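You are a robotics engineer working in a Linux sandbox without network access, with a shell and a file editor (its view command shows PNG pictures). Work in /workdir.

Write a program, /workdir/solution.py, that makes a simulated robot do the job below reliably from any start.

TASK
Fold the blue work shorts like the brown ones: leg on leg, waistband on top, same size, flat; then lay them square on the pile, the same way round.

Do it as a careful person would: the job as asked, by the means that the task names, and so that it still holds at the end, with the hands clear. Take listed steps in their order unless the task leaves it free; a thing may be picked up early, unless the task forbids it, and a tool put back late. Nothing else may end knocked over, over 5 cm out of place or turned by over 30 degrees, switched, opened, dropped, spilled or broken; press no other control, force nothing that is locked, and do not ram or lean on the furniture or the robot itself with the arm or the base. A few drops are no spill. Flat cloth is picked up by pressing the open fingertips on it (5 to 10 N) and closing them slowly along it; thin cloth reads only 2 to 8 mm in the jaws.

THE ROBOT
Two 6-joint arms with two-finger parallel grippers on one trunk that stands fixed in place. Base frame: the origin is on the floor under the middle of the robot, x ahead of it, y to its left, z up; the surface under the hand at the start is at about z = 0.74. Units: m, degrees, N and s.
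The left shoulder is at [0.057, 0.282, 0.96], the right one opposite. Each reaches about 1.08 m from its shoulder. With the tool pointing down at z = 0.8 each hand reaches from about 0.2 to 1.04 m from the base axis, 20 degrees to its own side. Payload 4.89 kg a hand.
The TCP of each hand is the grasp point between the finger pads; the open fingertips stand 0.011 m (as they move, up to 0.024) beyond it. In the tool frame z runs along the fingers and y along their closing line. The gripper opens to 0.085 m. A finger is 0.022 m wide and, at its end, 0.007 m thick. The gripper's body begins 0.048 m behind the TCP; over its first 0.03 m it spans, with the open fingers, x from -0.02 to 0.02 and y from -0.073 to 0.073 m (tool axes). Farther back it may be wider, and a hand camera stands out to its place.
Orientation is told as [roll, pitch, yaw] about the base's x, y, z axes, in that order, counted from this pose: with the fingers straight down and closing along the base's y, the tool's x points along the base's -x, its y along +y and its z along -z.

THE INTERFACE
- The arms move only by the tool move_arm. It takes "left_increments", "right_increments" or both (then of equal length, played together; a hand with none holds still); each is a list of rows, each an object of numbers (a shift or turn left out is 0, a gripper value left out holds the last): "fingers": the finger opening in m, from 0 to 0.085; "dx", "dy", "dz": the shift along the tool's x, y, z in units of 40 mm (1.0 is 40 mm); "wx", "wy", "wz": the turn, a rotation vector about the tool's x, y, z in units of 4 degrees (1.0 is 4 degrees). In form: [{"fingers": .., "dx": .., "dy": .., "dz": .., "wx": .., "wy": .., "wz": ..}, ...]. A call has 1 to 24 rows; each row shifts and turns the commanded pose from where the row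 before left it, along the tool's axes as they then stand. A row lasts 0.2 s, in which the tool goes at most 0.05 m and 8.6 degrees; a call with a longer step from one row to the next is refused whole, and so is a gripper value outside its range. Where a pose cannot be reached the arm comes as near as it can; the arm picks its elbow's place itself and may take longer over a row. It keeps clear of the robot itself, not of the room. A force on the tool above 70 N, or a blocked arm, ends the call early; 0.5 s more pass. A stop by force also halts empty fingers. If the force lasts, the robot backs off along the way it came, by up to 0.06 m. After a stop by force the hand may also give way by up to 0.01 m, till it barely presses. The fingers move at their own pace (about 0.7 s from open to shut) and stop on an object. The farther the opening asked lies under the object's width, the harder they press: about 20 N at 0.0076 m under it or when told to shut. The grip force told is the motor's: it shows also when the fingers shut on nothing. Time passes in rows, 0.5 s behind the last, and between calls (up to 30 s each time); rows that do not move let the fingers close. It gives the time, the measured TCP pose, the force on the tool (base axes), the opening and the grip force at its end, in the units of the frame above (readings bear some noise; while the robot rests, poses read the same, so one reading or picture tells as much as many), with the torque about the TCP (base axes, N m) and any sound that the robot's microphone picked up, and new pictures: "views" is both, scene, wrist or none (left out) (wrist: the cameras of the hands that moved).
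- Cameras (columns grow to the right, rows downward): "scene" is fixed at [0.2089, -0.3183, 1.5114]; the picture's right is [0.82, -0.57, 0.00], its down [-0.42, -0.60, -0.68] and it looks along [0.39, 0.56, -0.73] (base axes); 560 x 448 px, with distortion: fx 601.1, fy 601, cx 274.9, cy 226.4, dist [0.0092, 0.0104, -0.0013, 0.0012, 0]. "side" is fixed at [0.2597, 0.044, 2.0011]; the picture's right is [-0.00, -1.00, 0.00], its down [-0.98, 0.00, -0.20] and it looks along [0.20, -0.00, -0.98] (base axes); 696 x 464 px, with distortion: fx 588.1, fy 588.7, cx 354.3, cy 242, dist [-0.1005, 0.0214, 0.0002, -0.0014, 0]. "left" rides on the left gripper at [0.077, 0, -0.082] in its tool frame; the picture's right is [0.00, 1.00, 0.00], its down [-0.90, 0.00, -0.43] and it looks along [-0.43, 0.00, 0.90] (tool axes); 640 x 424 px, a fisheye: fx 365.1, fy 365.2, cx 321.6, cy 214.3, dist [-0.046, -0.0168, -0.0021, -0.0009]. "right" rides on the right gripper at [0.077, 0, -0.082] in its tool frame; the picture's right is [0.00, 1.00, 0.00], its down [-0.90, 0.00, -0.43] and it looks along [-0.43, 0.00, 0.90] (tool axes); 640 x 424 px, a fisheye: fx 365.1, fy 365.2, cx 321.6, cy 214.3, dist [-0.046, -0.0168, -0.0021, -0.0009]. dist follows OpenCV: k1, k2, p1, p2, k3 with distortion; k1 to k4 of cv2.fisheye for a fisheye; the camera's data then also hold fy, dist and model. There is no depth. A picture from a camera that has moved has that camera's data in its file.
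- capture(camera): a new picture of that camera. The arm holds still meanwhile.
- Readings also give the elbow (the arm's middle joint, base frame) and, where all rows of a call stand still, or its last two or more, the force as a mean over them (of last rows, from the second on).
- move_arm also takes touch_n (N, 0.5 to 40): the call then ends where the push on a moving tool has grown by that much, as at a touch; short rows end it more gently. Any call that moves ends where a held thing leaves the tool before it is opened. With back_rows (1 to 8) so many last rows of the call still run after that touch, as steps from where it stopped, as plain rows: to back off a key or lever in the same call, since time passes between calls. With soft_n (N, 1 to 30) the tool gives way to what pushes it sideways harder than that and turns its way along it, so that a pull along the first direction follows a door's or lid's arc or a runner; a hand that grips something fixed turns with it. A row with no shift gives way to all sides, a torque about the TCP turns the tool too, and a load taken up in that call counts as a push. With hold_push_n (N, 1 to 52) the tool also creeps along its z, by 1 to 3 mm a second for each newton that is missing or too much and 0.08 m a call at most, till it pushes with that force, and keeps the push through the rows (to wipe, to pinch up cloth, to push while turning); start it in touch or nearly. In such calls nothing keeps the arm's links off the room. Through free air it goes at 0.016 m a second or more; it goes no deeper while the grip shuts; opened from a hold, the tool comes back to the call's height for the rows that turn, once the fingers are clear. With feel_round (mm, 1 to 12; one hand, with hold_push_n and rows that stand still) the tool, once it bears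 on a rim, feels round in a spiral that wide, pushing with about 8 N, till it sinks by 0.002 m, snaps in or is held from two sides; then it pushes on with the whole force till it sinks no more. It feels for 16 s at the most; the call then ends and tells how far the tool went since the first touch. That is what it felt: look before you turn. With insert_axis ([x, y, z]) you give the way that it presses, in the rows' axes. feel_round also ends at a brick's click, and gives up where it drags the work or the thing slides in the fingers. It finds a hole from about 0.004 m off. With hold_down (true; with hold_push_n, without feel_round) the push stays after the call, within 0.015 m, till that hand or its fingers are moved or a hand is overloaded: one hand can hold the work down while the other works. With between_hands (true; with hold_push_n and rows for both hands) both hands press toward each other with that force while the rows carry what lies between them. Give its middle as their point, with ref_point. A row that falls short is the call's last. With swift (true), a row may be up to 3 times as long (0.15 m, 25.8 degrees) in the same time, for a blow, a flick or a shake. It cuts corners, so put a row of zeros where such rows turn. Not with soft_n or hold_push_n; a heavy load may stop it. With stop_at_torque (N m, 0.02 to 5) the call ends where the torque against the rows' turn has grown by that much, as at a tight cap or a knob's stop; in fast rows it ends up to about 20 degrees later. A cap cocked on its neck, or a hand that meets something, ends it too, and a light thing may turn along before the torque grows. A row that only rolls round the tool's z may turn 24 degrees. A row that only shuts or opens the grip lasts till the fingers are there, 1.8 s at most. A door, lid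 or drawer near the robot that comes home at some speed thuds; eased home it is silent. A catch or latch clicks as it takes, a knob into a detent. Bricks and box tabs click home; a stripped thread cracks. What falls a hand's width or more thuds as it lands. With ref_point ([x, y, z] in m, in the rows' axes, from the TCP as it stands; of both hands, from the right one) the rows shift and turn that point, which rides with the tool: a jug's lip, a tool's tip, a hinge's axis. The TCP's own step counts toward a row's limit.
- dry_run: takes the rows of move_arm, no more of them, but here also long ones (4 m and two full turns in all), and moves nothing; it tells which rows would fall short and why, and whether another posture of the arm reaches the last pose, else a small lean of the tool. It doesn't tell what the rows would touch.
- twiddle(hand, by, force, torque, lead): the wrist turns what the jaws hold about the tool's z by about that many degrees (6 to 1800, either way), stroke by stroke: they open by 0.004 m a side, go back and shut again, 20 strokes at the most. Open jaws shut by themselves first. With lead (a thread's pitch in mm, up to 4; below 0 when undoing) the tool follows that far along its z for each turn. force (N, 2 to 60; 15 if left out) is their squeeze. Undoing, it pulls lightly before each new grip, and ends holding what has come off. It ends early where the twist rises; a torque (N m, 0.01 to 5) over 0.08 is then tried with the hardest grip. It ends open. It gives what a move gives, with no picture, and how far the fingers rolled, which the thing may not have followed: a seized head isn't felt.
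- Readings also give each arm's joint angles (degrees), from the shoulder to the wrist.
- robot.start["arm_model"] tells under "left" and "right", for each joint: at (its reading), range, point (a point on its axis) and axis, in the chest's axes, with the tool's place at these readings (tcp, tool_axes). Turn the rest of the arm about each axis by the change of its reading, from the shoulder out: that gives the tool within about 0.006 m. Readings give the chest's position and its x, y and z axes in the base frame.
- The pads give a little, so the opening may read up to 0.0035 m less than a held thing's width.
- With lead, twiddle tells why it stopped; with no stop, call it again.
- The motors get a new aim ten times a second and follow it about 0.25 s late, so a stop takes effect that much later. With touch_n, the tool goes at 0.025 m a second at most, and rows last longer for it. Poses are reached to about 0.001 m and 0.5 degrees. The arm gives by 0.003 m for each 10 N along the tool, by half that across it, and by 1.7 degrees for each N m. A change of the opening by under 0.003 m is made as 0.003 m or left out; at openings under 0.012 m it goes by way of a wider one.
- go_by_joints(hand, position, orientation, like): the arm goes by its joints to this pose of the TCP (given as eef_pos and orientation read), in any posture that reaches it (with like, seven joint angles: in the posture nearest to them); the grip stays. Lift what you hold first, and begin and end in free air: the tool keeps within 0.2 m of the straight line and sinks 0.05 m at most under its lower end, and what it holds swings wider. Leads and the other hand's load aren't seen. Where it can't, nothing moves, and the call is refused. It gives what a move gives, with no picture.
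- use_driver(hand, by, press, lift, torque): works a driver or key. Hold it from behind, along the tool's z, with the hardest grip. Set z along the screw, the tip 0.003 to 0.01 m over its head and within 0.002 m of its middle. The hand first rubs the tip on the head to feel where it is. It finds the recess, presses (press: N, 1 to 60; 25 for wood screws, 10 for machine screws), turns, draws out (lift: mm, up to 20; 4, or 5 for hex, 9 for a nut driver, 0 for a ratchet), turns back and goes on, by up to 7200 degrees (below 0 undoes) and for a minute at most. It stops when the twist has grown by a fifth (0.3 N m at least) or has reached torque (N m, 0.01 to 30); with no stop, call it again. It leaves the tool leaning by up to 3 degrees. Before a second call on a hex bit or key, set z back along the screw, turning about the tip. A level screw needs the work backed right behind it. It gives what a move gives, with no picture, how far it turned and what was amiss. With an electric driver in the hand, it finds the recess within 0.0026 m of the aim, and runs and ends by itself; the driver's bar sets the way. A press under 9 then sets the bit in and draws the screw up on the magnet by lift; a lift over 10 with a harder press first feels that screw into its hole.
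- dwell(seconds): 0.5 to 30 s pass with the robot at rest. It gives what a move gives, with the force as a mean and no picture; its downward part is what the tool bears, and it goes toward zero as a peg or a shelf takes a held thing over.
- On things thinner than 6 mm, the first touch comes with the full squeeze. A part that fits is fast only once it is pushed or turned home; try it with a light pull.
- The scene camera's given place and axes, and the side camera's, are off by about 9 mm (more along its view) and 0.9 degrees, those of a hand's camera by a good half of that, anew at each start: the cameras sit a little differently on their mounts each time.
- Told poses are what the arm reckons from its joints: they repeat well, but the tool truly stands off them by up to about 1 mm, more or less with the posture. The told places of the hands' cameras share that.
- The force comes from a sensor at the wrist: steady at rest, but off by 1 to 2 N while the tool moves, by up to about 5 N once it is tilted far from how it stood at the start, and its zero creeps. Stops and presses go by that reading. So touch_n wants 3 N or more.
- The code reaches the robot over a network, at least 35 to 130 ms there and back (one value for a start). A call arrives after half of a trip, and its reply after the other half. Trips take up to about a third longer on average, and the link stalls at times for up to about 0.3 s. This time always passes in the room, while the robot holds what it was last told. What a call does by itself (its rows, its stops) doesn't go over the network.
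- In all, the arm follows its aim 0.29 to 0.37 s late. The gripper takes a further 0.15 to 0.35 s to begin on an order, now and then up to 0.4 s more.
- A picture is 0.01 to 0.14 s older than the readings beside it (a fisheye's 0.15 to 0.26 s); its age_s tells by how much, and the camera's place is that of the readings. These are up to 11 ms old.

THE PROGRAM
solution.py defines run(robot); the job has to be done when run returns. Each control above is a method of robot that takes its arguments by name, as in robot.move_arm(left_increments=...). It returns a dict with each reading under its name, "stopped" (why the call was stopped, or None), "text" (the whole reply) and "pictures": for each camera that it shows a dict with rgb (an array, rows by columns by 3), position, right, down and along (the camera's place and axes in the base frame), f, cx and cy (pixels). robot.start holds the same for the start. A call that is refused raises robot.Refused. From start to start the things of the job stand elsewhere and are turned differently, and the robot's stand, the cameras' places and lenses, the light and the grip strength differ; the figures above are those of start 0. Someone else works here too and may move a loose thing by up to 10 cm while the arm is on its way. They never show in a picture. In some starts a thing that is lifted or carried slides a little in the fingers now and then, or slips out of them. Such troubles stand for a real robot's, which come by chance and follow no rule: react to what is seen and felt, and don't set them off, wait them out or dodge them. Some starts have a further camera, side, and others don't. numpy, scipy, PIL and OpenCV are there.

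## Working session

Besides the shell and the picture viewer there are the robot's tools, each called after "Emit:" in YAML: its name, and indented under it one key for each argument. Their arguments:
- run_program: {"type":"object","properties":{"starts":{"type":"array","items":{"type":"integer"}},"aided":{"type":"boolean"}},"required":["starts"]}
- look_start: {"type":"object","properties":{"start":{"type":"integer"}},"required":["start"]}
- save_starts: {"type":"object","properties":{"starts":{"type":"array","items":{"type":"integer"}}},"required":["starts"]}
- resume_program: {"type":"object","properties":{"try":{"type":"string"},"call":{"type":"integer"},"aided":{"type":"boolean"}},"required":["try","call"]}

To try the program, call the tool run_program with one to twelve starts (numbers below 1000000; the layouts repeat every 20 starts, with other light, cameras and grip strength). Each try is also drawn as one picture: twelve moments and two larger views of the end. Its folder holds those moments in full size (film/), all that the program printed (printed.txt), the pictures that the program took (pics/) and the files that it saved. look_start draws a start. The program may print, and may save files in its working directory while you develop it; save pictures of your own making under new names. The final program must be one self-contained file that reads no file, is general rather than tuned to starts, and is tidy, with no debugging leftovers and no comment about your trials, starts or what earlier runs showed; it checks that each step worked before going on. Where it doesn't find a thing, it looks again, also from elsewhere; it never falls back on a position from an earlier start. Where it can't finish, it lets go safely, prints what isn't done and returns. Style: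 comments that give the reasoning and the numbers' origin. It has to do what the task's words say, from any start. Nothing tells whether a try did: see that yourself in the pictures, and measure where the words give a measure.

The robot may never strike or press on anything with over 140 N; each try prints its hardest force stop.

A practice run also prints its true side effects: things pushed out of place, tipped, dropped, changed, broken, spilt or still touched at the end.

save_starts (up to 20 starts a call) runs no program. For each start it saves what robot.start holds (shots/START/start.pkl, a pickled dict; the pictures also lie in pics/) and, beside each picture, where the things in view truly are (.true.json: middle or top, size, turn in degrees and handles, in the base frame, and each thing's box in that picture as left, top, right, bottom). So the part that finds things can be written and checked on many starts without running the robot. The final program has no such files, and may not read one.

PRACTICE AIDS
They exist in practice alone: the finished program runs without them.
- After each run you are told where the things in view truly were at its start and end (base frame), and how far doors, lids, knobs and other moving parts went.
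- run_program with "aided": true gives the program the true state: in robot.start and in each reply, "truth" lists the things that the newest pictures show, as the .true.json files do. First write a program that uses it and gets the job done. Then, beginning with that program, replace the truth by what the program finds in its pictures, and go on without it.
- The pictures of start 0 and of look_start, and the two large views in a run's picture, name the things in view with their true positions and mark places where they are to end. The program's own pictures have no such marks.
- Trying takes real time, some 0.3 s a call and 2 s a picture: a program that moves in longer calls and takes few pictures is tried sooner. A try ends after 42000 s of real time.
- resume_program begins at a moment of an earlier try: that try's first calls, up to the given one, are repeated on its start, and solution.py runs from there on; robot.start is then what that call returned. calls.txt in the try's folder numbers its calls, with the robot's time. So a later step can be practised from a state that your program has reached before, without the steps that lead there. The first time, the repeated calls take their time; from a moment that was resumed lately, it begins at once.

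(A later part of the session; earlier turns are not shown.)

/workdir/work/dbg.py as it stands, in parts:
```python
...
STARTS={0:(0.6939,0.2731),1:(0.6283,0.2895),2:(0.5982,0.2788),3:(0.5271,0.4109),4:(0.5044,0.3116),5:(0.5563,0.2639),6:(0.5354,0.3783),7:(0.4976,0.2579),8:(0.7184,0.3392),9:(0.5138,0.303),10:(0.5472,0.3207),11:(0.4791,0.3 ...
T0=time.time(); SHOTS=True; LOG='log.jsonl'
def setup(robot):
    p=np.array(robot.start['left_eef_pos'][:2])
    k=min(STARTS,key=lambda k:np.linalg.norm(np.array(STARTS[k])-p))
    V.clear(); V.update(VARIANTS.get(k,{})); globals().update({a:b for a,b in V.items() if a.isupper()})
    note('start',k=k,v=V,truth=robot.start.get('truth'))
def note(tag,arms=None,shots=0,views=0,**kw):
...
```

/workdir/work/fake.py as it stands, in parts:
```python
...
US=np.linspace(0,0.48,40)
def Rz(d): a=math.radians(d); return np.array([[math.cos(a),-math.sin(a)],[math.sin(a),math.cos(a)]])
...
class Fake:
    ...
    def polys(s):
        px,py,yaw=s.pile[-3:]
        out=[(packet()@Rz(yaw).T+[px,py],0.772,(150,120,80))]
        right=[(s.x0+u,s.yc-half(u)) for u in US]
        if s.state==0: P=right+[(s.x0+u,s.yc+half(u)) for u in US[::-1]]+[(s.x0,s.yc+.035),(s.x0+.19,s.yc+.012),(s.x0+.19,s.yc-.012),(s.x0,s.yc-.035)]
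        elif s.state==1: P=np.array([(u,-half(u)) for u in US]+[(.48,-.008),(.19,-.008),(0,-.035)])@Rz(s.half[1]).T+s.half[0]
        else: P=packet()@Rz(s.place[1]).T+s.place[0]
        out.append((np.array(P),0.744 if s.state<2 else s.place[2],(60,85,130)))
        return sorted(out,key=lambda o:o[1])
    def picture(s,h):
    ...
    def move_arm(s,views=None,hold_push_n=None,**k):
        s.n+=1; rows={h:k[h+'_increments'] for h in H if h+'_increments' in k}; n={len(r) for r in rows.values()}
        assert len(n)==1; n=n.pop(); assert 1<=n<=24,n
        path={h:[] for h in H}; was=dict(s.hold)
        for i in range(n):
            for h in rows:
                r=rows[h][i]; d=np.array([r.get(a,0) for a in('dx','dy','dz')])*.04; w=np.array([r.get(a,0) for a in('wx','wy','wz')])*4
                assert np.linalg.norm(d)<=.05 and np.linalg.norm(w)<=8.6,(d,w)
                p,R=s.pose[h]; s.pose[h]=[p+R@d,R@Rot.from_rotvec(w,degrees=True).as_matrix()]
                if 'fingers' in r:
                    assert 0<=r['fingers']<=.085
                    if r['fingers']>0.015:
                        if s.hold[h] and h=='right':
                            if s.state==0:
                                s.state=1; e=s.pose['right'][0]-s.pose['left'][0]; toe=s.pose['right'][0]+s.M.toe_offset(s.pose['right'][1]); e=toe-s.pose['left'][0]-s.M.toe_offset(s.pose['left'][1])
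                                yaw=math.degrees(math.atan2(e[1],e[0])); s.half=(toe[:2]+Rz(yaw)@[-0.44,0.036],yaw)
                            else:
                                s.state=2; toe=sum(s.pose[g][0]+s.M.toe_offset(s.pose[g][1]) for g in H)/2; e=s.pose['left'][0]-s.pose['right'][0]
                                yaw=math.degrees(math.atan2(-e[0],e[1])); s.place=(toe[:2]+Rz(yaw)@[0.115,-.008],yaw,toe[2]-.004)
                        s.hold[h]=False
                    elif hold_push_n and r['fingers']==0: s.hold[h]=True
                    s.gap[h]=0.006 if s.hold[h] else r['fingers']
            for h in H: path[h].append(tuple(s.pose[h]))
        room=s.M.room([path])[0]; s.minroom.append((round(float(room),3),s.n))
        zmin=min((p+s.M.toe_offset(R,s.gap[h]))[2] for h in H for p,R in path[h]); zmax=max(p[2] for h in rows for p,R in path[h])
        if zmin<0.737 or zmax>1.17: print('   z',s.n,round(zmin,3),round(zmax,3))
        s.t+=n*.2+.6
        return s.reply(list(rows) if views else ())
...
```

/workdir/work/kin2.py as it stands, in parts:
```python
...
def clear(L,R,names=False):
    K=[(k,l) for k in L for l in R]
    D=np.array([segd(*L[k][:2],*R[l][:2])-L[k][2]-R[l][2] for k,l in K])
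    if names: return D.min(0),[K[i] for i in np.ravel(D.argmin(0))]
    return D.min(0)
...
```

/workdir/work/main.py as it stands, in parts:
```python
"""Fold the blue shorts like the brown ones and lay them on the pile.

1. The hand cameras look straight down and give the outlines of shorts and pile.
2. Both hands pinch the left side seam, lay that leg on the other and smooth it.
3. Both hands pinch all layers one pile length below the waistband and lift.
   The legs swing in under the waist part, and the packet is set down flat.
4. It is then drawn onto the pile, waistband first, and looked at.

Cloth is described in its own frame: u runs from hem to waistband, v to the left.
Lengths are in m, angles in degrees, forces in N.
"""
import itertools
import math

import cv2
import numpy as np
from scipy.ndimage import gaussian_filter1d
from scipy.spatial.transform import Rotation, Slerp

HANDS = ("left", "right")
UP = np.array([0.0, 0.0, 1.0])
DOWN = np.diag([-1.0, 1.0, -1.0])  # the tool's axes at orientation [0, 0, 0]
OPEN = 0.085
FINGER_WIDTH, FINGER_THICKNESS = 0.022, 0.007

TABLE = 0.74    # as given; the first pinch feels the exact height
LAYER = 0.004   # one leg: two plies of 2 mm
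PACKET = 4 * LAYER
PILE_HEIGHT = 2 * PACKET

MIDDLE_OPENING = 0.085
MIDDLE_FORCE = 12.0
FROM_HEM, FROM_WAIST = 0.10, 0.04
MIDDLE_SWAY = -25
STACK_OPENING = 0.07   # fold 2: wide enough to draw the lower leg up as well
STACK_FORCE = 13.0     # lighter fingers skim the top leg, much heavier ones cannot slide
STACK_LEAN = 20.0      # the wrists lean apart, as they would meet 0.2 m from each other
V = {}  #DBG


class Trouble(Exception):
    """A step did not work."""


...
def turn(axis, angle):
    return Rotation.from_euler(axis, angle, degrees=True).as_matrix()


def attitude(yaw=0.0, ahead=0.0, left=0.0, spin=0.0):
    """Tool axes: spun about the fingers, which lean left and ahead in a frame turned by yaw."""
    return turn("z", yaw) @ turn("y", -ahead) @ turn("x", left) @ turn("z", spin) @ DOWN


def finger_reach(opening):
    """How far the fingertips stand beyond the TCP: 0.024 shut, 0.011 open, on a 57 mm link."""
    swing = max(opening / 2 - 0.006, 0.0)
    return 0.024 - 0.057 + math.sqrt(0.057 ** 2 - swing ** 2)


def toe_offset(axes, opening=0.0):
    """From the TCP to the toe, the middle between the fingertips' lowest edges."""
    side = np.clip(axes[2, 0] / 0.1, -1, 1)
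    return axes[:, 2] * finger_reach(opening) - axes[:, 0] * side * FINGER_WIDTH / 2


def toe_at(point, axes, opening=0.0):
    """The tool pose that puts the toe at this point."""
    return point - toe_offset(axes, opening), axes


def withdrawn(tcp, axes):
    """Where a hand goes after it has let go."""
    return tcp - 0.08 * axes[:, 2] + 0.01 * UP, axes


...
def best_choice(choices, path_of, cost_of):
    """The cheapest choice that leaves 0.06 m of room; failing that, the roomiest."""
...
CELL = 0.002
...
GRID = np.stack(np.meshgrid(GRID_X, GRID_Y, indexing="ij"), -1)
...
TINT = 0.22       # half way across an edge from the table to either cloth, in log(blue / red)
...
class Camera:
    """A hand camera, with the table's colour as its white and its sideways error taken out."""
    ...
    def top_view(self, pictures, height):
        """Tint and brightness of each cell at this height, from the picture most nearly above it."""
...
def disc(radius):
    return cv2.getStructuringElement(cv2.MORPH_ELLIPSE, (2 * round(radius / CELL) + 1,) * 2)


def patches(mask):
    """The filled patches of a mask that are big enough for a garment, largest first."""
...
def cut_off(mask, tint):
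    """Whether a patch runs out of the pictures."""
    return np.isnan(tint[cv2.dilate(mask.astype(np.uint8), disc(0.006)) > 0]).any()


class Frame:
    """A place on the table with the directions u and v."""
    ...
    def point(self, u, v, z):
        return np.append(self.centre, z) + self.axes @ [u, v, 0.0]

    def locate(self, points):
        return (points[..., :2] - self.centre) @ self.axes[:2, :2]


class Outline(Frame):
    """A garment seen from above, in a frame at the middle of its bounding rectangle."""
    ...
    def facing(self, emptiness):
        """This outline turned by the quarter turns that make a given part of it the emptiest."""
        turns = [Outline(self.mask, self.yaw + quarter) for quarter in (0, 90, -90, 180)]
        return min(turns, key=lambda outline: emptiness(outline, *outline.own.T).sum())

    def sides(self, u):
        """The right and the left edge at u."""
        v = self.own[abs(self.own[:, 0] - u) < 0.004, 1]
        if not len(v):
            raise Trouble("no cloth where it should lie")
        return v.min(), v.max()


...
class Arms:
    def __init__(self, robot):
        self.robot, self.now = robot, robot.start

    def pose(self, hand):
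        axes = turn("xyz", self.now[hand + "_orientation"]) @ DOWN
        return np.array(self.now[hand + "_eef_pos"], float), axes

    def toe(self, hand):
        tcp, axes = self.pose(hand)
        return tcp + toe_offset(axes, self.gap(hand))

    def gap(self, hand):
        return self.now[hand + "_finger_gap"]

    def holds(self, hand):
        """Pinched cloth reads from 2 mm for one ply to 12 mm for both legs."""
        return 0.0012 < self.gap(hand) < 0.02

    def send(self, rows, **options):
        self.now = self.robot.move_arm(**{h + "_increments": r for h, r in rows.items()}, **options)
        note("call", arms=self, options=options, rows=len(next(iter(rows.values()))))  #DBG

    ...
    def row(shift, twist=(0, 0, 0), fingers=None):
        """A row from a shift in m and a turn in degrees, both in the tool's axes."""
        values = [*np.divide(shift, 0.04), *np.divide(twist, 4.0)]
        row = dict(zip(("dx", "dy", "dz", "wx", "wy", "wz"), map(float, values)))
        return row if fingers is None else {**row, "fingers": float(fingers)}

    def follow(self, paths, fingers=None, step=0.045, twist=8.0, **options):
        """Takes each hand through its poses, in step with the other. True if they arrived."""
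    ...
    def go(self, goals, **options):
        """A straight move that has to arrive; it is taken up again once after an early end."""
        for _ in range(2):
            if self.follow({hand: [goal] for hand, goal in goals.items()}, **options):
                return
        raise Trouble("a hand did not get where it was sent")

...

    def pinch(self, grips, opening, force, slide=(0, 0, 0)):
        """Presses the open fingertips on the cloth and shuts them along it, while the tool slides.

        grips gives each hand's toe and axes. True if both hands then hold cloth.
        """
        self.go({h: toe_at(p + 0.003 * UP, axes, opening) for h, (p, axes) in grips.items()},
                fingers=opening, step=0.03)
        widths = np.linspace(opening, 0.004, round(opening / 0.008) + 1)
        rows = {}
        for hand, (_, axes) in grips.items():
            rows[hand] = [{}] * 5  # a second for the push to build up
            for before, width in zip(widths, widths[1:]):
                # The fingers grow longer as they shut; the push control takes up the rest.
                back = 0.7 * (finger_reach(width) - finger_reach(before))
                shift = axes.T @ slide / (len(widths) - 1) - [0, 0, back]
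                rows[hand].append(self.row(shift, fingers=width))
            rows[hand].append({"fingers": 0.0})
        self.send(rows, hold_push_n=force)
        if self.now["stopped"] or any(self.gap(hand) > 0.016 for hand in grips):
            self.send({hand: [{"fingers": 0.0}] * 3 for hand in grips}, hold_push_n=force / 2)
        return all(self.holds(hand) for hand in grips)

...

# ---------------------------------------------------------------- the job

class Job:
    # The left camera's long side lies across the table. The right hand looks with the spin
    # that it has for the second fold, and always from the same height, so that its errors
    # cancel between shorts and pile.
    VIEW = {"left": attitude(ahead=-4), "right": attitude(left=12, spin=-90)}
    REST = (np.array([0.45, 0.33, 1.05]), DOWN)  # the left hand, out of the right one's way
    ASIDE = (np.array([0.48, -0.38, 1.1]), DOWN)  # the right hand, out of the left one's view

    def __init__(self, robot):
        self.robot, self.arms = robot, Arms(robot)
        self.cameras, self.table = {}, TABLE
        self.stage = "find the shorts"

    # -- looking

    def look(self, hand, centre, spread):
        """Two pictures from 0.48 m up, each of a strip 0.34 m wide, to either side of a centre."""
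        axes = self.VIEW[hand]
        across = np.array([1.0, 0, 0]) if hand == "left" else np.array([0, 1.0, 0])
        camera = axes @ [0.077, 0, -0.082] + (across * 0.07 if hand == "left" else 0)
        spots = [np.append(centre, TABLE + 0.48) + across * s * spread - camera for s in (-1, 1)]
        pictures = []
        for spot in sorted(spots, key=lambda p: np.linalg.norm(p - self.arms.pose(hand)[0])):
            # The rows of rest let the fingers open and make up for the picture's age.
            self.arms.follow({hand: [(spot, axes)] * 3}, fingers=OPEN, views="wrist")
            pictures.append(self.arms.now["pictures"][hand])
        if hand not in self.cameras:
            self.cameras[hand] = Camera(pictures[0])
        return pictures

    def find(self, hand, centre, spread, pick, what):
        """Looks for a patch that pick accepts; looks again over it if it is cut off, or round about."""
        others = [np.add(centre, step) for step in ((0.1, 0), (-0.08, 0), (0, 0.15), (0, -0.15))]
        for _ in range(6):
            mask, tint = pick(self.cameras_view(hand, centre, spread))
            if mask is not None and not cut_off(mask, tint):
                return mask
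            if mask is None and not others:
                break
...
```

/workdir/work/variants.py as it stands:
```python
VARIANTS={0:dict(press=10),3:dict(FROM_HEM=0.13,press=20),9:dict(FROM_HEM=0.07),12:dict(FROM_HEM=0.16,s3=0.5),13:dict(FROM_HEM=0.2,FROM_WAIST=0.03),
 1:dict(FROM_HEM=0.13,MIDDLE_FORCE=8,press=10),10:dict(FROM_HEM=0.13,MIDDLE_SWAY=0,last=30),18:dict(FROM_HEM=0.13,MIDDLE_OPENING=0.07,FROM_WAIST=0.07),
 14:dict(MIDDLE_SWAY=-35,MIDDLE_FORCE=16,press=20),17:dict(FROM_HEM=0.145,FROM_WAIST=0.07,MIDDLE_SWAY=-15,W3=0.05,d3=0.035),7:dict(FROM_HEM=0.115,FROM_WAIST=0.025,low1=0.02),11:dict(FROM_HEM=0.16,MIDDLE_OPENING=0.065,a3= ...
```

```bash
cd /workdir/work; python3 - <<'E'
src=open('main.py').read()
head_end=src.index('class Trouble')
mid=src[head_end:src.index('# ---------------------------------------------------------------- the job')]
head='''"""Fold the blue shorts like the brown ones and lay them on the pile.

1. The hand cameras look straight down and give the outlines of shorts and pile.
2. Both hands pinch the left side seam, lay that leg on the other and smooth it.
3. Both hands pinch all layers one pile length below the waistband and lift.
   The legs swing in under the waist part, and the packet is set down flat.
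4. The packet is picked up by that fold and drawn onto the pile, waistband first.

The outline is measured after each step. If a hand misses or loses the cloth, the
shorts are put back, looked at anew, and the step is repeated.

Cloth is described in its own frame: u runs from hem to waistband, v to the left.
Lengths are in m, angles in degrees, forces in N.
"""
import itertools
import math

import cv2
import numpy as np
from scipy.spatial.transform import Rotation, Slerp

HANDS = ("left", "right")
UP = np.array([0.0, 0.0, 1.0])
DOWN = np.diag([-1.0, 1.0, -1.0])  # the tool's axes at orientation [0, 0, 0]
OPEN = 0.085
FINGER_WIDTH, FINGER_THICKNESS = 0.022, 0.007

TABLE = 0.74    # as given; the first pinch feels the exact height
PLY = 0.002     # what one ply reads in the jaws
LEG = 2 * PLY
PACKET = 4 * LEG
PILE_HEIGHT = 2 * PACKET

EDGE_OPENING = 0.04    # the gathered strip ends turned back, so take just enough for both plies
EDGE_INSET = 0.006     # the outer fingertip just stands on the cloth
EDGE_FORCE = 10.0      # the most that is advised, to draw the lower ply along
EDGE_SHORT = 0.010     # cloth that the roll of the centre fold takes up
FROM_HEM, FROM_WAIST = 0.03, 0.06
STROKE_HEIGHT = {"left": 0.011, "right": 0.013}  # just over two legs; the waist is thicker

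FOLD_OPENING = 0.07    # wide enough to draw the lower leg up as well
FOLD_FORCE = 13.0      # lighter fingers skim the top leg, much heavier ones cannot slide
ROLL_OPENING = 0.065   # one finger on the table before the fold, one on the packet
ROLL_DEPTH = 0.05      # how far that one stands on it
ROLL_FORCE = 12.0
WRIST_LEAN = 20.0      # side by side, the wrists lean apart, or they would meet
WIDER, LONGER = 0.017, 0.004


'''
mid=mid.replace('''    """A step did not work."""
''','''    """The job cannot go on."""


class Mishap(Trouble):
    """A step did not work, but it can be tried again."""
''')
mid=mid.replace('''    """From the TCP to the toe, the middle between the fingertips' lowest edges."""
    side = np.clip(axes[2, 0] / 0.1, -1, 1)
    return axes[:, 2] * finger_reach(opening) - axes[:, 0] * side * FINGER_WIDTH / 2
''','''    """From the TCP to the toe: the middle of the fingertips, as low as their lowest edges."""
    return axes[:, 2] * finger_reach(opening) - UP * abs(axes[2, 0]) * FINGER_WIDTH / 2
''')
mid=mid.replace('''    def sides(self, u):''','''    def squared(self, first, last):
        """This outline turned to the centre fold, its left edge between two fractions of its length."""
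        us = (np.linspace(first, last, 25) - 0.5) * self.length
        slope = np.polyfit(us, [self.sides(u)[1] for u in us], 1)[0]
        return Outline(self.mask, self.yaw + math.degrees(math.atan(slope)))

    def check_size(self, length, width, what):
        """Within 3 cm a later step can still come out right; a loose pinch may shorten it by 6."""
        if not (-0.06 < self.length - length < 0.03 and abs(self.width - width) < 0.03):
            raise Trouble(f"{what} {self.length:.3f} x {self.width:.3f} m, not {length:.3f} x {width:.3f}")

    def sides(self, u):''')
mid=mid.replace('''        self.robot, self.now = robot, robot.start
''','''        self.robot, self.now = robot, robot.start
        self.trail = []  # the poses of both hands since they took hold
''')
mid=mid.replace('''        return 0.0012 < self.gap(hand) < 0.02''','''        return 0.6 * PLY < self.gap(hand) < 0.02''')
a=mid.index('    def pinch(self'); 
mid=mid[:a]+'''    def pinch(self, grips, opening, force, least, slide=(0, 0, 0)):
        """Presses the open fingertips on the cloth and shuts them along it, while the tool slides.

        grips gives each hand's toe and axes; each has to end with at least so thick a hold.
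        """
        self.go({h: toe_at(p + 0.003 * UP, axes, opening) for h, (p, axes) in grips.items()},
                fingers=opening, step=0.03)
        widths = np.linspace(opening, 0.004, round(opening / 0.008) + 1)
        rows = {}
        for hand, (_, axes) in grips.items():
            rows[hand] = [{}] * 5  # a second for the push to build up
            for before, width in zip(widths, widths[1:]):
                # The fingers grow longer as they shut; the push control takes up the rest.
                back = 0.7 * (finger_reach(width) - finger_reach(before))
                shift = axes.T @ slide / (len(widths) - 1) - [0, 0, back]
                rows[hand].append(self.row(shift, fingers=width))
            rows[hand].append({"fingers": 0.0})
        self.send(rows, hold_push_n=force)
        if self.now["stopped"] or any(self.gap(hand) > 0.016 for hand in HANDS):
            self.send({hand: [{"fingers": 0.0}] * 3 for hand in HANDS}, hold_push_n=force / 2)
        self.trail = [[self.pose(hand) for hand in HANDS]]
        note("pinched", arms=self, table=[self.toe(h)[2] for h in HANDS], shots=1)  #DBG
        if not all(self.holds(hand) and self.gap(hand) > least for hand in HANDS):
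            raise Mishap("the fingers did not catch every layer")

    def carry(self, paths, **options):
        """Follows the paths with the cloth in both hands, and notes the way for put_back."""
        arrived = self.follow(paths, **options)
        ways = list(zip(*(paths[hand] for hand in HANDS)))
        left, right = (self.pose(hand)[0] for hand in HANDS)
        away = [np.linalg.norm(a[0] - left) + np.linalg.norm(b[0] - right) for a, b in ways]
        self.trail += ways if arrived else ways[:int(np.argmin(away))]
        if not all(self.holds(hand) for hand in HANDS):
            raise Mishap("the shorts slipped out of a hand")
        if not arrived:
            raise Mishap("the arms were stopped on the way")

    def put_back(self):
        """Takes what is still held back the way it came, and lets go of it there."""
        if not self.trail:
            return
        for _ in range(2):  # a call ends early where the other hand loses its hold too
            ways = [[(tcp + LEG * UP, axes) for tcp, axes in way] for way in zip(*self.trail[::-1])]
            if self.follow(dict(zip(HANDS, ways)), step=0.03):
                break
            self.trail = self.trail[:1]
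        self.release()

    def release(self, opening=0.05):
        """Opens, rising by as much as a leaning hand's lower finger sinks, and lifts clear."""
        self.trail, paths = [], {}
        for hand in HANDS:
            tcp, axes = self.pose(hand)
            paths[hand] = [(tcp + UP * abs(axes[2, 1]) * opening / 2, axes)] * 4
        self.follow(paths, fingers=opening)
        self.follow({hand: [withdrawn(*path[0])] for hand, path in paths.items()}, step=0.02)


'''
job='''# ---------------------------------------------------------------- the job

class Job:
    # The left camera's long side lies across the table. The right hand looks with the spin
    # that it has for the second fold, and always from the same height, so that its errors
    # cancel between shorts and pile.
    VIEW = {"left": attitude(ahead=-4), "right": attitude(left=12, spin=-90)}
    REST = (np.array([0.45, 0.33, 1.05]), DOWN)  # the left hand, out of the right one's way
    ASIDE = (np.array([0.48, -0.38, 1.1]), DOWN)  # the right hand, out of the left one's view

    def __init__(self, robot):
        self.arms, self.cameras, self.table = Arms(robot), {}, TABLE
        self.flat = self.pile = None  # the outlines of the open shorts and of the pile
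        self.stage = "find the shorts and the pile"

    # -- looking

    def look(self, hand, centre, spread):
        """Two pictures from 0.48 m up, each of a strip 0.34 m wide, to either side of a centre."""
        self.arms.go({"right": self.ASIDE} if hand == "left" else {"left": self.REST})
        axes = self.VIEW[hand]
        across = np.array([1.0, 0, 0]) if hand == "left" else np.array([0, 1.0, 0])
        camera = axes @ [0.077, 0, -0.082] + (across * 0.07 if hand == "left" else 0)
        spots = [np.append(centre, TABLE + 0.48) + across * s * spread - camera for s in (-1, 1)]
        pictures = []
        for spot in sorted(spots, key=lambda p: np.linalg.norm(p - self.arms.pose(hand)[0])):
            # The rows of rest let the fingers open and make up for the picture's age.
            self.arms.follow({hand: [(spot, axes)] * 3}, fingers=OPEN, views="wrist")
            pictures.append(self.arms.now["pictures"][hand])
        if hand not in self.cameras:
            self.cameras[hand] = Camera(pictures[0])
        return pictures

    def find(self, hand, centre, spread, height, pick, what):
        """The patch that pick takes; looks again over it if it is cut off, else round about."""
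        others = [np.add(centre, step) for step in ((0.1, 0), (-0.08, 0), (0, 0.15), (0, -0.15))]
        for _ in range(6):
            pictures = self.look(hand, centre, spread)
            tint, light = self.cameras[hand].top_view(pictures, self.table + height)
            mask = pick(tint, light)
            if mask is not None and not cut_off(mask, tint):
                return mask
            if mask is None and not others:
                break
            centre = others.pop(0) if mask is None else GRID[mask].mean(0)
            spread = min(spread + 0.03, 0.16)
        raise Trouble("could not see " + what)

    def find_blue(self, hand, centre, spread, height):
        return self.find(hand, centre, spread, height,
                         lambda tint, _: next(iter(patches(tint > TINT)), None), "the blue shorts")

    def see_flat(self, near):
        """The open shorts; the gap between the legs tells the hem from the waistband."""
        mask = self.find_blue("left", near.centre, 0.16, LEG)
        shorts = Outline(mask).facing(lambda o, u, v: (u < -0.3 * o.length) & (abs(v) < 0.02))
        note("flat", arms=self.arms, shorts=shorts)  #DBG
        if self.flat and shorts.area < 0.85 * self.flat.area:
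            raise Trouble("the shorts no longer lie open")
        return shorts

    def see_half(self, near):
        half = Outline(self.find_blue("right", near.centre, 0.08, 2 * LEG), near.yaw).squared(0.45, 0.95)
        note("half", arms=self.arms, half=half, shots=2)  #DBG
        half.check_size(self.flat.length, self.flat.width / 2, "leg on leg they measure")
        return half

    def see_packet(self, near, height=0.0):
        mask = self.find_blue("right", near.centre, 0.08, height + PACKET)
        packet = Outline(mask, near.yaw).squared(0.15, 0.9)
        note("done" if height else "packet", arms=self.arms, packet=packet, pile=self.pile, shots=2)  #DBG
        packet.check_size(self.pile.length + 0.01, self.pile.width, "folded they measure")
        return packet

    def see_pile(self, near, spread=0.08):
        """The pile's top, a third of the open shorts in area; its empty corner is right of the waistband."""
        def pick(tint, light):
            found = [m for m in patches(tint < -TINT) if m.sum() * CELL ** 2 < self.flat.area / 2]
            if not found:
                return None
            brown = min(found, key=lambda m: (cut_off(m, tint), np.linalg.norm(GRID[m].mean(0) - near.centre)))
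            # The sides of the pile and the rim of the lower pair are in shade.
            return next(iter(patches(brown & (light > 0.8 * np.nanmedian(light[brown])))), brown)

        mask = self.find("right", near.centre, spread, PILE_HEIGHT, pick, "the pile")
        return Outline(mask).facing(lambda o, u, v: (u > o.length / 2 - 0.05) & (v < 0.08 - o.width / 2))

    def edge_error(self, hand, shorts, u):
        """By how much the left edge lies farther out than thought, in the hand's last picture.

        The cameras' errors and the raised waistband explain up to 2.5 cm of unlike outline.
        """
        tint, _ = self.cameras[hand].top_view([self.arms.now["pictures"][hand]], self.table + LEG)
        edge = shorts.point(u, shorts.sides(u)[1], 0)[:2]
        near = ~np.isnan(tint) & (np.linalg.norm(GRID - edge, axis=-1) < 0.07)
        unlike = near & ((tint > TINT) != shorts.mask)
        if cv2.erode(unlike.astype(np.uint8), disc(0.012)).any():
            raise Mishap("the shorts have been moved")
        along = shorts.locate(GRID)[..., 0]
        strip = near & (abs(along - u) < 0.01)
        if not strip.any():
            return 0.0
        more = (tint[strip] > TINT).sum() - shorts.mask[strip].sum()
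        return float(more * CELL ** 2 / (np.ptp(along[strip]) + CELL))

    # -- leg on leg

    def arc(self, shorts, starts, leans, sway, steps):
        """Toe paths from the left side to the mirrored places on the right.

        leans gives each hand's lean ahead at the start and at the end; on the way the left
        hand sways sideways, so that its wrist passes under the right elbow.

        The arch is 0.65 as high as the leg is wide and rather pointed: a circle would
        pull the lower leg along, a flat path would crease the upper one.
        """
        paths = {}
        for hand in HANDS:
            u, v = starts[hand]
            paths[hand] = []
            for t in np.linspace(0, 1, steps + 1):
                s = t / 2 + (1 - math.cos(math.pi * t)) / 4  # eased at both ends
                c = 1 - 2 * s
                z = 0.65 * v * max(1 - abs(c) ** 1.3, 0) ** (1 / 1.3) + LEG + PACKET * s
                axes = attitude(shorts.yaw, np.interp(s, (0, 1), leans[hand]),
                                sway * (1 - c * c) if hand == "left" else 0)
                paths[hand].append(toe_at(shorts.point(u, v * c + EDGE_SHORT * s, self.table + z), axes))
        return paths

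    def plan_legs(self, shorts):
        """Where and how to grip: the left hand near the hem, the right one near the waistband."""
        def starts(lower):
            us = {"left": FROM_HEM - shorts.length / 2, "right": shorts.length / 2 - FROM_WAIST - lower}
            return {h: (u, shorts.sides(u)[1] - EDGE_INSET - EDGE_OPENING) for h, u in us.items()}

        options = {lower: starts(lower) for lower in (0.0, 0.025, 0.05)}

        def path_of(lower, sway, left, right):
            paths = self.arc(shorts, options[lower], {"left": left, "right": right}, sway, 6)
            for path in paths.values():  # with the look and the pinch before, and the strokes after
                (first, down), (last, up) = path[0], path[-1]
                path += [(first + shorts.axes @ [0, 0.02, 0] - back * down[:, 2], down) for back in (0, 0.075)]
                path += [(last + shorts.axes @ [0, -0.075, z], up) for z in (0, 0.025)]
            return paths

        def cost_of(lower, sway, *leans):
            return 3000 * lower + abs(sway) / 5 + sum(abs(a) + abs(b) + 2 * abs(a - b) for a, b in leans) / 10

        lefts = [(a, a + change) for a in (-25, -15, -5, 5) for change in (0, 15, 25)]
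        rights = [(a, a + change) for a in (0, 10, 20, 30, 40) for change in (-20, 0, 20)]
        lower, sway, left, right = best_choice(
            list(itertools.product(options, (0, -25), lefts, rights)), path_of, cost_of)
        return {hand: options[lower][hand][0] for hand in HANDS}, {"left": left, "right": right}, sway

    def stroke_end(self, shorts, u, half_span):
        """How far right the toe may go at u: just past the edge, but short of the pile."""
        own = shorts.locate(self.pile.points)
        beside = own[abs(own[:, 0] - u) < 0.03, 1]
        return max(shorts.sides(u)[0] - half_span, beside.max(initial=-np.inf) + half_span + 0.012)

    def unroll(self, shorts):
        """Lets go and goes on outward with loose fingers, which unrolls the gathered strip."""
        loose, paths = 0.03, {}
        for hand in HANDS:
            u, v = shorts.locate(self.arms.toe(hand))
            end, low = min(self.stroke_end(shorts, u, loose / 2 + FINGER_THICKNESS), v), STROKE_HEIGHT[hand]
            way = [(v, LEG + PACKET)] + [(max(v - 0.012, end), low)] * 2 + [(end, low), (end, 0.045)]
            axes = self.arms.pose(hand)[1]
            paths[hand] = [toe_at(shorts.point(u, w, self.table + z), axes, loose) for w, z in way]
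        self.arms.trail = []
        self.arms.follow(paths, fingers=loose, step=0.012)
        note("swept", arms=self.arms, shots=1)  #DBG

    def stroke(self, shorts, us, axes):
        """Shut fingers smooth the outer 0.1 m of the upper leg, which lays a turned-back edge flat."""
        paths = {}
        for hand, u in us.items():
            start, end = shorts.sides(u)[0] + 0.1, self.stroke_end(shorts, u, FINGER_THICKNESS)
            way = [(start, 0.045), (start, STROKE_HEIGHT[hand]), (end, STROKE_HEIGHT[hand]), (end, 0.045)]
            paths[hand] = [toe_at(shorts.point(u, v, self.table + z), axes[hand]) for v, z in way]
        if self.arms.follow({hand: path[:1] * 3 for hand, path in paths.items()}, fingers=0.0):
            self.arms.follow({hand: path[1:] for hand, path in paths.items()}, step=0.02)
        note("stroked", arms=self.arms, shots=1)  #DBG

    def fold_legs(self, shorts, harder):
        """Lays the left leg on the right one."""
        arms = self.arms
        us, leans, sway = self.plan_legs(shorts)
        grips, errors = {}, []
        for hand in HANDS:  # the left one first, as the right arm crosses in front of it
            axes = attitude(shorts.yaw, leans[hand][0])
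            spot = shorts.point(us[hand], shorts.sides(us[hand])[1] - EDGE_INSET - EDGE_OPENING / 2, self.table)
            tcp, _ = toe_at(spot - 0.075 * axes[:, 2], axes, EDGE_OPENING)
            if not arms.follow({hand: [(tcp + 0.05 * UP, axes)] + [(tcp, axes)] * 3},
                               fingers=EDGE_OPENING, views="wrist"):
                raise Mishap("a hand did not get to the side seam")
            errors.append(self.edge_error(hand, shorts, us[hand]))
            grips[hand] = spot + shorts.axes @ [0, errors[-1], LEG], axes
        note("hover", arms=arms, errors=errors)  #DBG
        # The tool follows the closing, so that the inner finger keeps the leg in place.
        slide = shorts.axes @ [0, -(EDGE_OPENING - 2 * LEG) / 2, 0]
        arms.pinch(grips, EDGE_OPENING, EDGE_FORCE + harder, 1.5 * PLY, slide)
        self.table = min(arms.toe(hand)[2] for hand in HANDS) - PLY  # a leg is pressed to half
        shorts.centre += shorts.axes[:2, 1] * np.mean(errors)

        paths = self.arc(shorts, {hand: shorts.locate(arms.toe(hand)) for hand in HANDS}, leans, sway, 22)
        arms.carry({hand: path[1:] for hand, path in paths.items()}, step=0.048)
        note("arc", arms=arms, shots=1)  #DBG
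        self.unroll(shorts)
        self.stroke(shorts, {**us, "right": shorts.length / 2 - STROKE_WAIST}, {hand: path[-1][1] for hand, path in paths.items()})
        # The left wrist ducks out under the right elbow.
        ducked = attitude(shorts.yaw, leans["left"][1], -25)
        arms.follow({"left": [toe_at(shorts.point(us["left"], v, self.table + 0.06), ducked) for v in (-0.22, 0.05)]})
        arms.go({"left": self.REST})
        arms.shift(["right"], 0.03 * UP)
        self.stroke(shorts, {"right": 0.0}, {"right": attitude(shorts.yaw)})
        return self.see_half(Frame(shorts.point(0, -shorts.width / 4, 0)[:2], shorts.yaw))

    # -- lifting by the cross fold and laying down

    @staticmethod
    def across_axes(hand, yaw, ahead=0.0):
        """Jaws closing along u, with the wrists leaning apart."""
        return attitude(yaw, ahead, -WRIST_LEAN if hand == "left" else WRIST_LEAN, spin=-90)

    def pinch_across(self, cloth, spots, height, ahead, opening, force, slide=(0, 0, 0)):
        grips = {hand: (cloth.point(*spots[hand], self.table + height), self.across_axes(hand, cloth.yaw, ahead))
                 for hand in HANDS}
        for hand in ("right", "left"):  # the right one first, as it has looked from between them
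            self.arms.go({hand: toe_at(grips[hand][0] + 0.06 * UP, grips[hand][1], opening)}, fingers=opening)
        self.arms.pinch(grips, opening, force, 1.3 * LEG, slide)  # more than one leg gives

    def drape(self, place, top, hold, hang):
        """Plans the way from where the waistband touches down to where the fold ends.

        hold gives each toe's (u, v) on the laid packet, hang the cloth below the toes.
        """
        def path_of(start, first, last):
            paths = {}
            for hand, (u, v) in hold.items():
                high, low = top + hang, top + PACKET + LEG
                way = [(start, high + 0.04, first)]
                way += [(start + (u - start) * t, high + (low - high) * t, first + (last - first) * t)
                        for t in np.linspace(0, 1, 5)]
                paths[hand] = [toe_at(place.point(w, v, z), self.across_axes(hand, place.yaw, ahead))
                               for w, z, ahead in way]
            return paths

        # Starting a little beyond the far edge, the packet is drawn taut at the end.
        # Fingers that lean ahead by 15 to 20 degrees point along the cloth and kink it less.
        ideal = hold["left"][0] + hang + 0.01
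        choices = list(itertools.product(ideal - np.arange(0, 0.07, 0.02), range(0, 61, 10), range(-40, 31, 5)))
        return path_of(*best_choice(choices, path_of, lambda start, first, last: (
            2000 * (ideal - start) + abs(first - 20) / 5 + abs(last - 15) / 2)))

    def lay(self, cloth, place, height, length, hang):
        """Lifts the pinched cloth and drapes it as a packet of this length round the middle of a place."""
        arms = self.arms
        slack = {"left": -0.001, "right": 0.001}  # so that the hands never pull against each other
        hold = {h: (length / 2 - hang, cloth.locate(arms.toe(h))[1] + slack[h]) for h in HANDS}
        paths = self.drape(place, self.table + height, hold, hang)
        # Rising toward the waistband, the cloth peels off the table instead of being dragged.
        lifted = {}
        for hand in HANDS:
            tcp, _ = arms.pose(hand)
            rise = paths[hand][0][0][2] - tcp[2]
            lifted[hand] = [(tcp + cloth.axes @ [0.1, 0, rise], self.across_axes(hand, cloth.yaw, 10))]
        arms.carry(lifted, step=0.03)
        note("lifted", arms=arms, shots=2)  #DBG
        arms.carry({hand: path[:1] for hand, path in paths.items()}, step=0.03, twist=4)
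        arms.carry({hand: path[1:] for hand, path in paths.items()}, step=0.025)
        note("laid", arms=arms, shots=1)  #DBG
        arms.release()

    def spot(self):
        """A place on the table for the packet: easy for both arms, and 0.06 m farther from the pile."""
        return Frame((0.56, self.flat.point(0, 0.06 - self.flat.width / 4, 0)[1]), self.flat.yaw)

    def fold_under(self, half, harder):
        """Lifts the shorts a pile length below the waistband and sets them down with the legs beneath."""
        end = max(half.length, self.flat.length) / 2
        u = end - self.pile.length - LONGER
        vs = {"left": half.width / 2 - 0.05, "right": half.sides(u)[0] + 0.043}
        # The packet is as wide as the hem reaches out, and a fold that is askew by an angle
        # swings the legs by twice as much.
        skew = np.clip((self.pile.width + WIDER - half.width) / (2 * (end + u)), 0, 0.05)
        note("skew", why=skew)  #DBG
        self.pinch_across(half, {h: (u + skew * v, v) for h, v in vs.items()}, 3 * LEG, 0,
                          FOLD_OPENING, FOLD_FORCE + harder)
        hang = end - u - (FOLD_OPENING - 3 * LEG) / 2
        self.lay(half, self.spot(), 0.0, self.pile.length, hang)
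        return self.see_packet(self.spot())

    def move_packet(self, packet, lies, place, height, harder=0.0):
        """Takes the packet by its fold from one height to a place at another."""
        ahead = 14  # lowers the near finger by the packet's thickness, down to the table
        u = ROLL_DEPTH - packet.length / 2
        vs = {"left": packet.width / 2 - 0.055, "right": packet.sides(u)[0] + 0.043}
        middle = lies + PACKET + LEG - ROLL_OPENING / 2 * math.sin(math.radians(ahead))
        # The far finger stays where it is, and the near one scoops up the fold.
        slide = packet.axes @ turn("y", -ahead) @ [(ROLL_OPENING - 3 * LEG) / 2, 0, 0]
        self.pinch_across(packet, {h: (u - ROLL_OPENING / 2, v) for h, v in vs.items()}, middle, ahead,
                          ROLL_OPENING, ROLL_FORCE + harder, slide)
        self.lay(packet, place, height, packet.length, packet.length - ROLL_DEPTH + 2 * LEG)

    def stack(self, packet, harder):
        """Lays the packet on the pile, centre fold on centre fold."""
        pile = self.pile = self.see_pile(self.pile)
        place = Frame(pile.point(0, (pile.width - packet.width) / 2, 0)[:2], pile.yaw)
        self.move_packet(packet, 0.0, place, PILE_HEIGHT, harder)
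        return self.see_packet(pile, PILE_HEIGHT)

    # -- the whole job

    def insist(self, stage, step, see, cloth):
        """Does a step; after a mishap it looks anew and repeats the step with a firmer pinch."""
        self.stage = stage
        for harder in (0.0, 2.0, 4.0, 6.0):
            try:
                return step(cloth, harder)
            except Mishap as mishap:
                print(f"Trying again to {stage}: {mishap}.")
                note("mishap", arms=self.arms, why=str(mishap), shots=2)  #DBG
                self.arms.put_back()
                self.arms.shift(HANDS, 0.05 * UP)
                cloth = see(cloth)
        raise Trouble("four tries went wrong")

    def run(self):
        # The first looks cover the table before the left arm and before the right one.
        self.flat = self.see_flat(Frame((0.54, 0.08), 0))
        self.pile = self.see_pile(Frame((0.48, -0.46), 0), 0.13)
        note("found", arms=self.arms, shorts=self.flat, pile=self.pile)  #DBG
        half = self.insist("lay leg on leg", self.fold_legs, self.see_flat, self.flat)
        packet = self.insist("fold the legs under the waist", self.fold_under, self.see_half, half)
        laid = self.insist("lay them on the pile", self.stack, self.see_packet, packet)
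        print(f"Done: {laid.length:.3f} x {laid.width:.3f} m on a pile of {self.pile.length:.3f} x {self.pile.width:.3f} m.")


def run(robot):
    setup(robot)  #DBG
    job = Job(robot)
    try:
        job.run()
    except (Trouble, robot.Refused) as trouble:
        print(f"Not done: could not {job.stage} ({trouble}).")
        note("trouble", arms=job.arms, why=str(trouble), shots=2)  #DBG
        job.arms.put_back()


'''
head=head.replace('FROM_HEM, FROM_WAIST = 0.03, 0.06\n','FROM_HEM, FROM_WAIST = 0.03, 0.06\nSTROKE_WAIST = 0.04\n')
open('prog.py','w').write(head+mid+job)
E
sed -i 's/^T0=time.time(); SHOTS=True/V={}; T0=time.time(); SHOTS=True/' dbg.py
python3 - <<'E'
s=open('/workdir/work/fake.py').read()
a=s.index("s.state=1; e="); b=s.index("                            else:\n                                s.state=2")
s=s[:a]+"s.state=1\n"+s[b:]
s=s.replace("P=np.array([(u,-half(u)) for u in US]+[(.48,-.008),(.19,-.008),(0,-.035)])@Rz(s.half[1]).T+s.half[0]","P=np.array([(u,-half(u)) for u in US]+[(.48,-.008),(.19,-.008),(0,-.035)])+[s.x0,s.yc]")
s=s.replace("s.gap[h]=0.006 if","s.gap[h]=0.008 if").replace("Rz(yaw)@[0.115,-.008]","Rz(yaw)@[0.108,-.008]")
s=s.replace("            for h in H: path[h].append(tuple(s.pose[h]))\n","            for h in H: path[h].append(tuple(s.pose[h]))\n        if hold_push_n:\n            for h in rows: s.pose[h][0]=s.pose[h][0]+[0,0,0.742-(s.pose[h][0]+s.M.toe_offset(s.pose[h][1]))[2]]\n")
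open('/workdir/work/fake.py','w').write(s)
E
echo 'VARIANTS={}' > variants.py; cd ..; cat work/prog.py work/dbg.py work/variants.py > solution.py; (python3 work/fake.py 0 1 3 6 9 10 11 12 17 18 > /tmp/a.txt 2>&1 &  python3 work/fake.py 2 4 5 7 8 13 14 15 16 19 > /tmp/b.txt 2>&1; wait); cat /tmp/a.txt /tmp/b.txt; grep -h '"plan"' /tmp/fake/log{0,1,3,6,9,10,11,12}.jsonl | grep '\], \[' | cut -c50-
```

```text
Done: 0.285 x 0.319 m on a pile of 0.281 x 0.316 m.
0 calls 69 sim 121 cpu 5 room [(0.042, 18), (0.052, 15), (0.061, 17), (0.066, 20)] pile [ 0.454 -0.467  7.   ] end (array([ 0.458, -0.47 ]), 7.3)
Done: 0.288 x 0.320 m on a pile of 0.281 x 0.316 m.
1 calls 69 sim 122 cpu 5 room [(0.04, 18), (0.042, 15), (0.053, 17), (0.054, 20)] pile [ 0.463 -0.52  21.   ] end (array([ 0.464, -0.521]), 21.0)
Done: 0.284 x 0.318 m on a pile of 0.281 x 0.316 m.
3 calls 69 sim 123 cpu 5 room [(0.048, 20), (0.056, 18), (0.061, 10), (0.061, 11)] pile [ 0.489 -0.42  -6.   ] end (array([ 0.499, -0.425]), -6.0)
Done: 0.284 x 0.318 m on a pile of 0.280 x 0.315 m.
6 calls 69 sim 123 cpu 4 room [(0.061, 18), (0.062, 64), (0.065, 15), (0.066, 63)] pile [ 0.453 -0.476  6.   ] end (array([ 0.462, -0.479]), 6.0)
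Done: 0.282 x 0.318 m on a pile of 0.280 x 0.316 m.
9 calls 69 sim 122 cpu 6 room [(0.04, 18), (0.041, 17), (0.047, 20), (0.049, 13)] pile [ 0.475 -0.475  7.   ] end (array([ 0.483, -0.478]), 6.7)
Done: 0.284 x 0.319 m on a pile of 0.281 x 0.316 m.
10 calls 69 sim 122 cpu 5 room [(0.039, 18), (0.045, 17), (0.049, 20), (0.053, 9)] pile [ 0.569 -0.447 -6.   ] end (array([ 0.578, -0.453]), -5.7)
Done: 0.280 x 0.316 m on a pile of 0.280 x 0.314 m.
11 calls 69 sim 123 cpu 6 room [(0.004, 20), (0.041, 21), (0.054, 18), (0.059, 15)] pile [ 0.45 -0.38  0.  ] end (array([ 0.461, -0.385]), -0.0)
Done: 0.282 x 0.317 m on a pile of 0.280 x 0.315 m.
12 calls 69 sim 122 cpu 5 room [(0.055, 18), (0.061, 15), (0.061, 17), (0.064, 20)] pile [ 0.543 -0.44  20.   ] end (array([ 0.552, -0.441]), 19.7)
Done: 0.286 x 0.320 m on a pile of 0.280 x 0.316 m.
17 calls 69 sim 122 cpu 5 room [(0.042, 18), (0.045, 15), (0.055, 20), (0.056, 17)] pile [  0.557  -0.496 -26.   ] end (array([ 0.563, -0.503]), -26.0)
Done: 0.283 x 0.317 m on a pile of 0.281 x 0.316 m.
18 calls 69 sim 123 cpu 5 room [(0.052, 20), (0.069, 9), (0.07, 18), (0.072, 61)] pile [ 0.425 -0.378 -6.   ] end (array([ 0.43 , -0.384]), -5.8)
Done: 0.281 x 0.317 m on a pile of 0.281 x 0.316 m.
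2 calls 69 sim 123 cpu 5 room [(0.044, 18), (0.046, 15), (0.058, 17), (0.068, 20)] pile [  0.437  -0.531 -19.   ] end (array([ 0.445, -0.537]), -18.8)
Done: 0.289 x 0.321 m on a pile of 0.281 x 0.316 m.
4 calls 69 sim 123 cpu 5 room [(0.043, 18), (0.046, 15), (0.057, 17), (0.066, 63)] pile [ 0.394 -0.526 -6.   ] end (array([ 0.401, -0.53 ]), -5.7)
Done: 0.283 x 0.319 m on a pile of 0.281 x 0.315 m.
5 calls 69 sim 123 cpu 4 room [(0.045, 18), (0.048, 15), (0.06, 17), (0.063, 64)] pile [ 0.434 -0.5   -5.   ] end (array([ 0.446, -0.504]), -4.8)
Done: 0.287 x 0.320 m on a pile of 0.281 x 0.316 m.
7 calls 69 sim 122 cpu 4 room [(0.043, 18), (0.046, 15), (0.057, 17), (0.058, 65)] pile [ 0.432 -0.518 11.   ] end (array([ 0.439, -0.52 ]), 11.0)
Done: 0.282 x 0.318 m on a pile of 0.281 x 0.317 m.
8 calls 69 sim 122 cpu 4 room [(0.043, 18), (0.045, 15), (0.057, 17), (0.067, 20)] pile [ 0.476 -0.487  3.   ] end (array([ 0.481, -0.49 ]), 2.7)
Done: 0.286 x 0.320 m on a pile of 0.281 x 0.316 m.
13 calls 69 sim 122 cpu 5 room [(0.042, 18), (0.045, 15), (0.055, 20), (0.056, 17)] pile [ 0.509 -0.503 -7.   ] end (array([ 0.517, -0.508]), -7.3)
Done: 0.287 x 0.320 m on a pile of 0.281 x 0.316 m.
14 calls 69 sim 123 cpu 5 room [(0.044, 18), (0.046, 15), (0.058, 17), (0.068, 20)] pile [ 0.454 -0.526 21.   ] end (array([ 0.463, -0.527]), 21.0)
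Done: 0.283 x 0.318 m on a pile of 0.280 x 0.316 m.
15 calls 69 sim 122 cpu 4 room [(0.043, 18), (0.046, 15), (0.056, 17), (0.056, 20)] pile [ 0.508 -0.5    4.   ] end (array([ 0.519, -0.503]), 4.0)
Done: 0.283 x 0.317 m on a pile of 0.281 x 0.315 m.
16 calls 69 sim 122 cpu 4 room [(0.04, 18), (0.045, 17), (0.047, 20), (0.052, 10)] pile [ 0.502 -0.443  6.   ] end (array([ 0.506, -0.446]), 5.7)
Done: 0.282 x 0.317 m on a pile of 0.280 x 0.316 m.
19 calls 69 sim 122 cpu 4 room [(0.043, 18), (0.046, 15), (0.056, 17), (0.056, 20)] pile [ 0.531 -0.528 18.   ] end (array([ 0.543, -0.529]), 17.7)
ll, "choice": [0.0, 0, [-25, -10], [0, 0]], "room": 0.03871067844897109}
ll, "choice": [0.0, 0, [-15, 0], [10, 10]], "room": 0.033766930508118846}
ll, "choice": [0.0, 0, [-15, 0], [30, 10]], "room": 0.060267298785498545}
ll, "choice": [0.0, 0, [-25, -10], [20, 0]], "room": 0.05593349568075621}
ll, "choice": [0.025, 0, [5, 5], [10, 10]], "room": 0.039006606827359576}
ll, "choice": [0.025, 0, [-5, 10], [40, 20]], "room": 0.0542778764795994}
ll, "choice": [0.0, 0, [-25, 0], [20, 20]], "room": 0.060826568957560244}
ll, "choice": [0.0, 0, [-15, 0], [30, 10]], "room": 0.052153856582470924}
```

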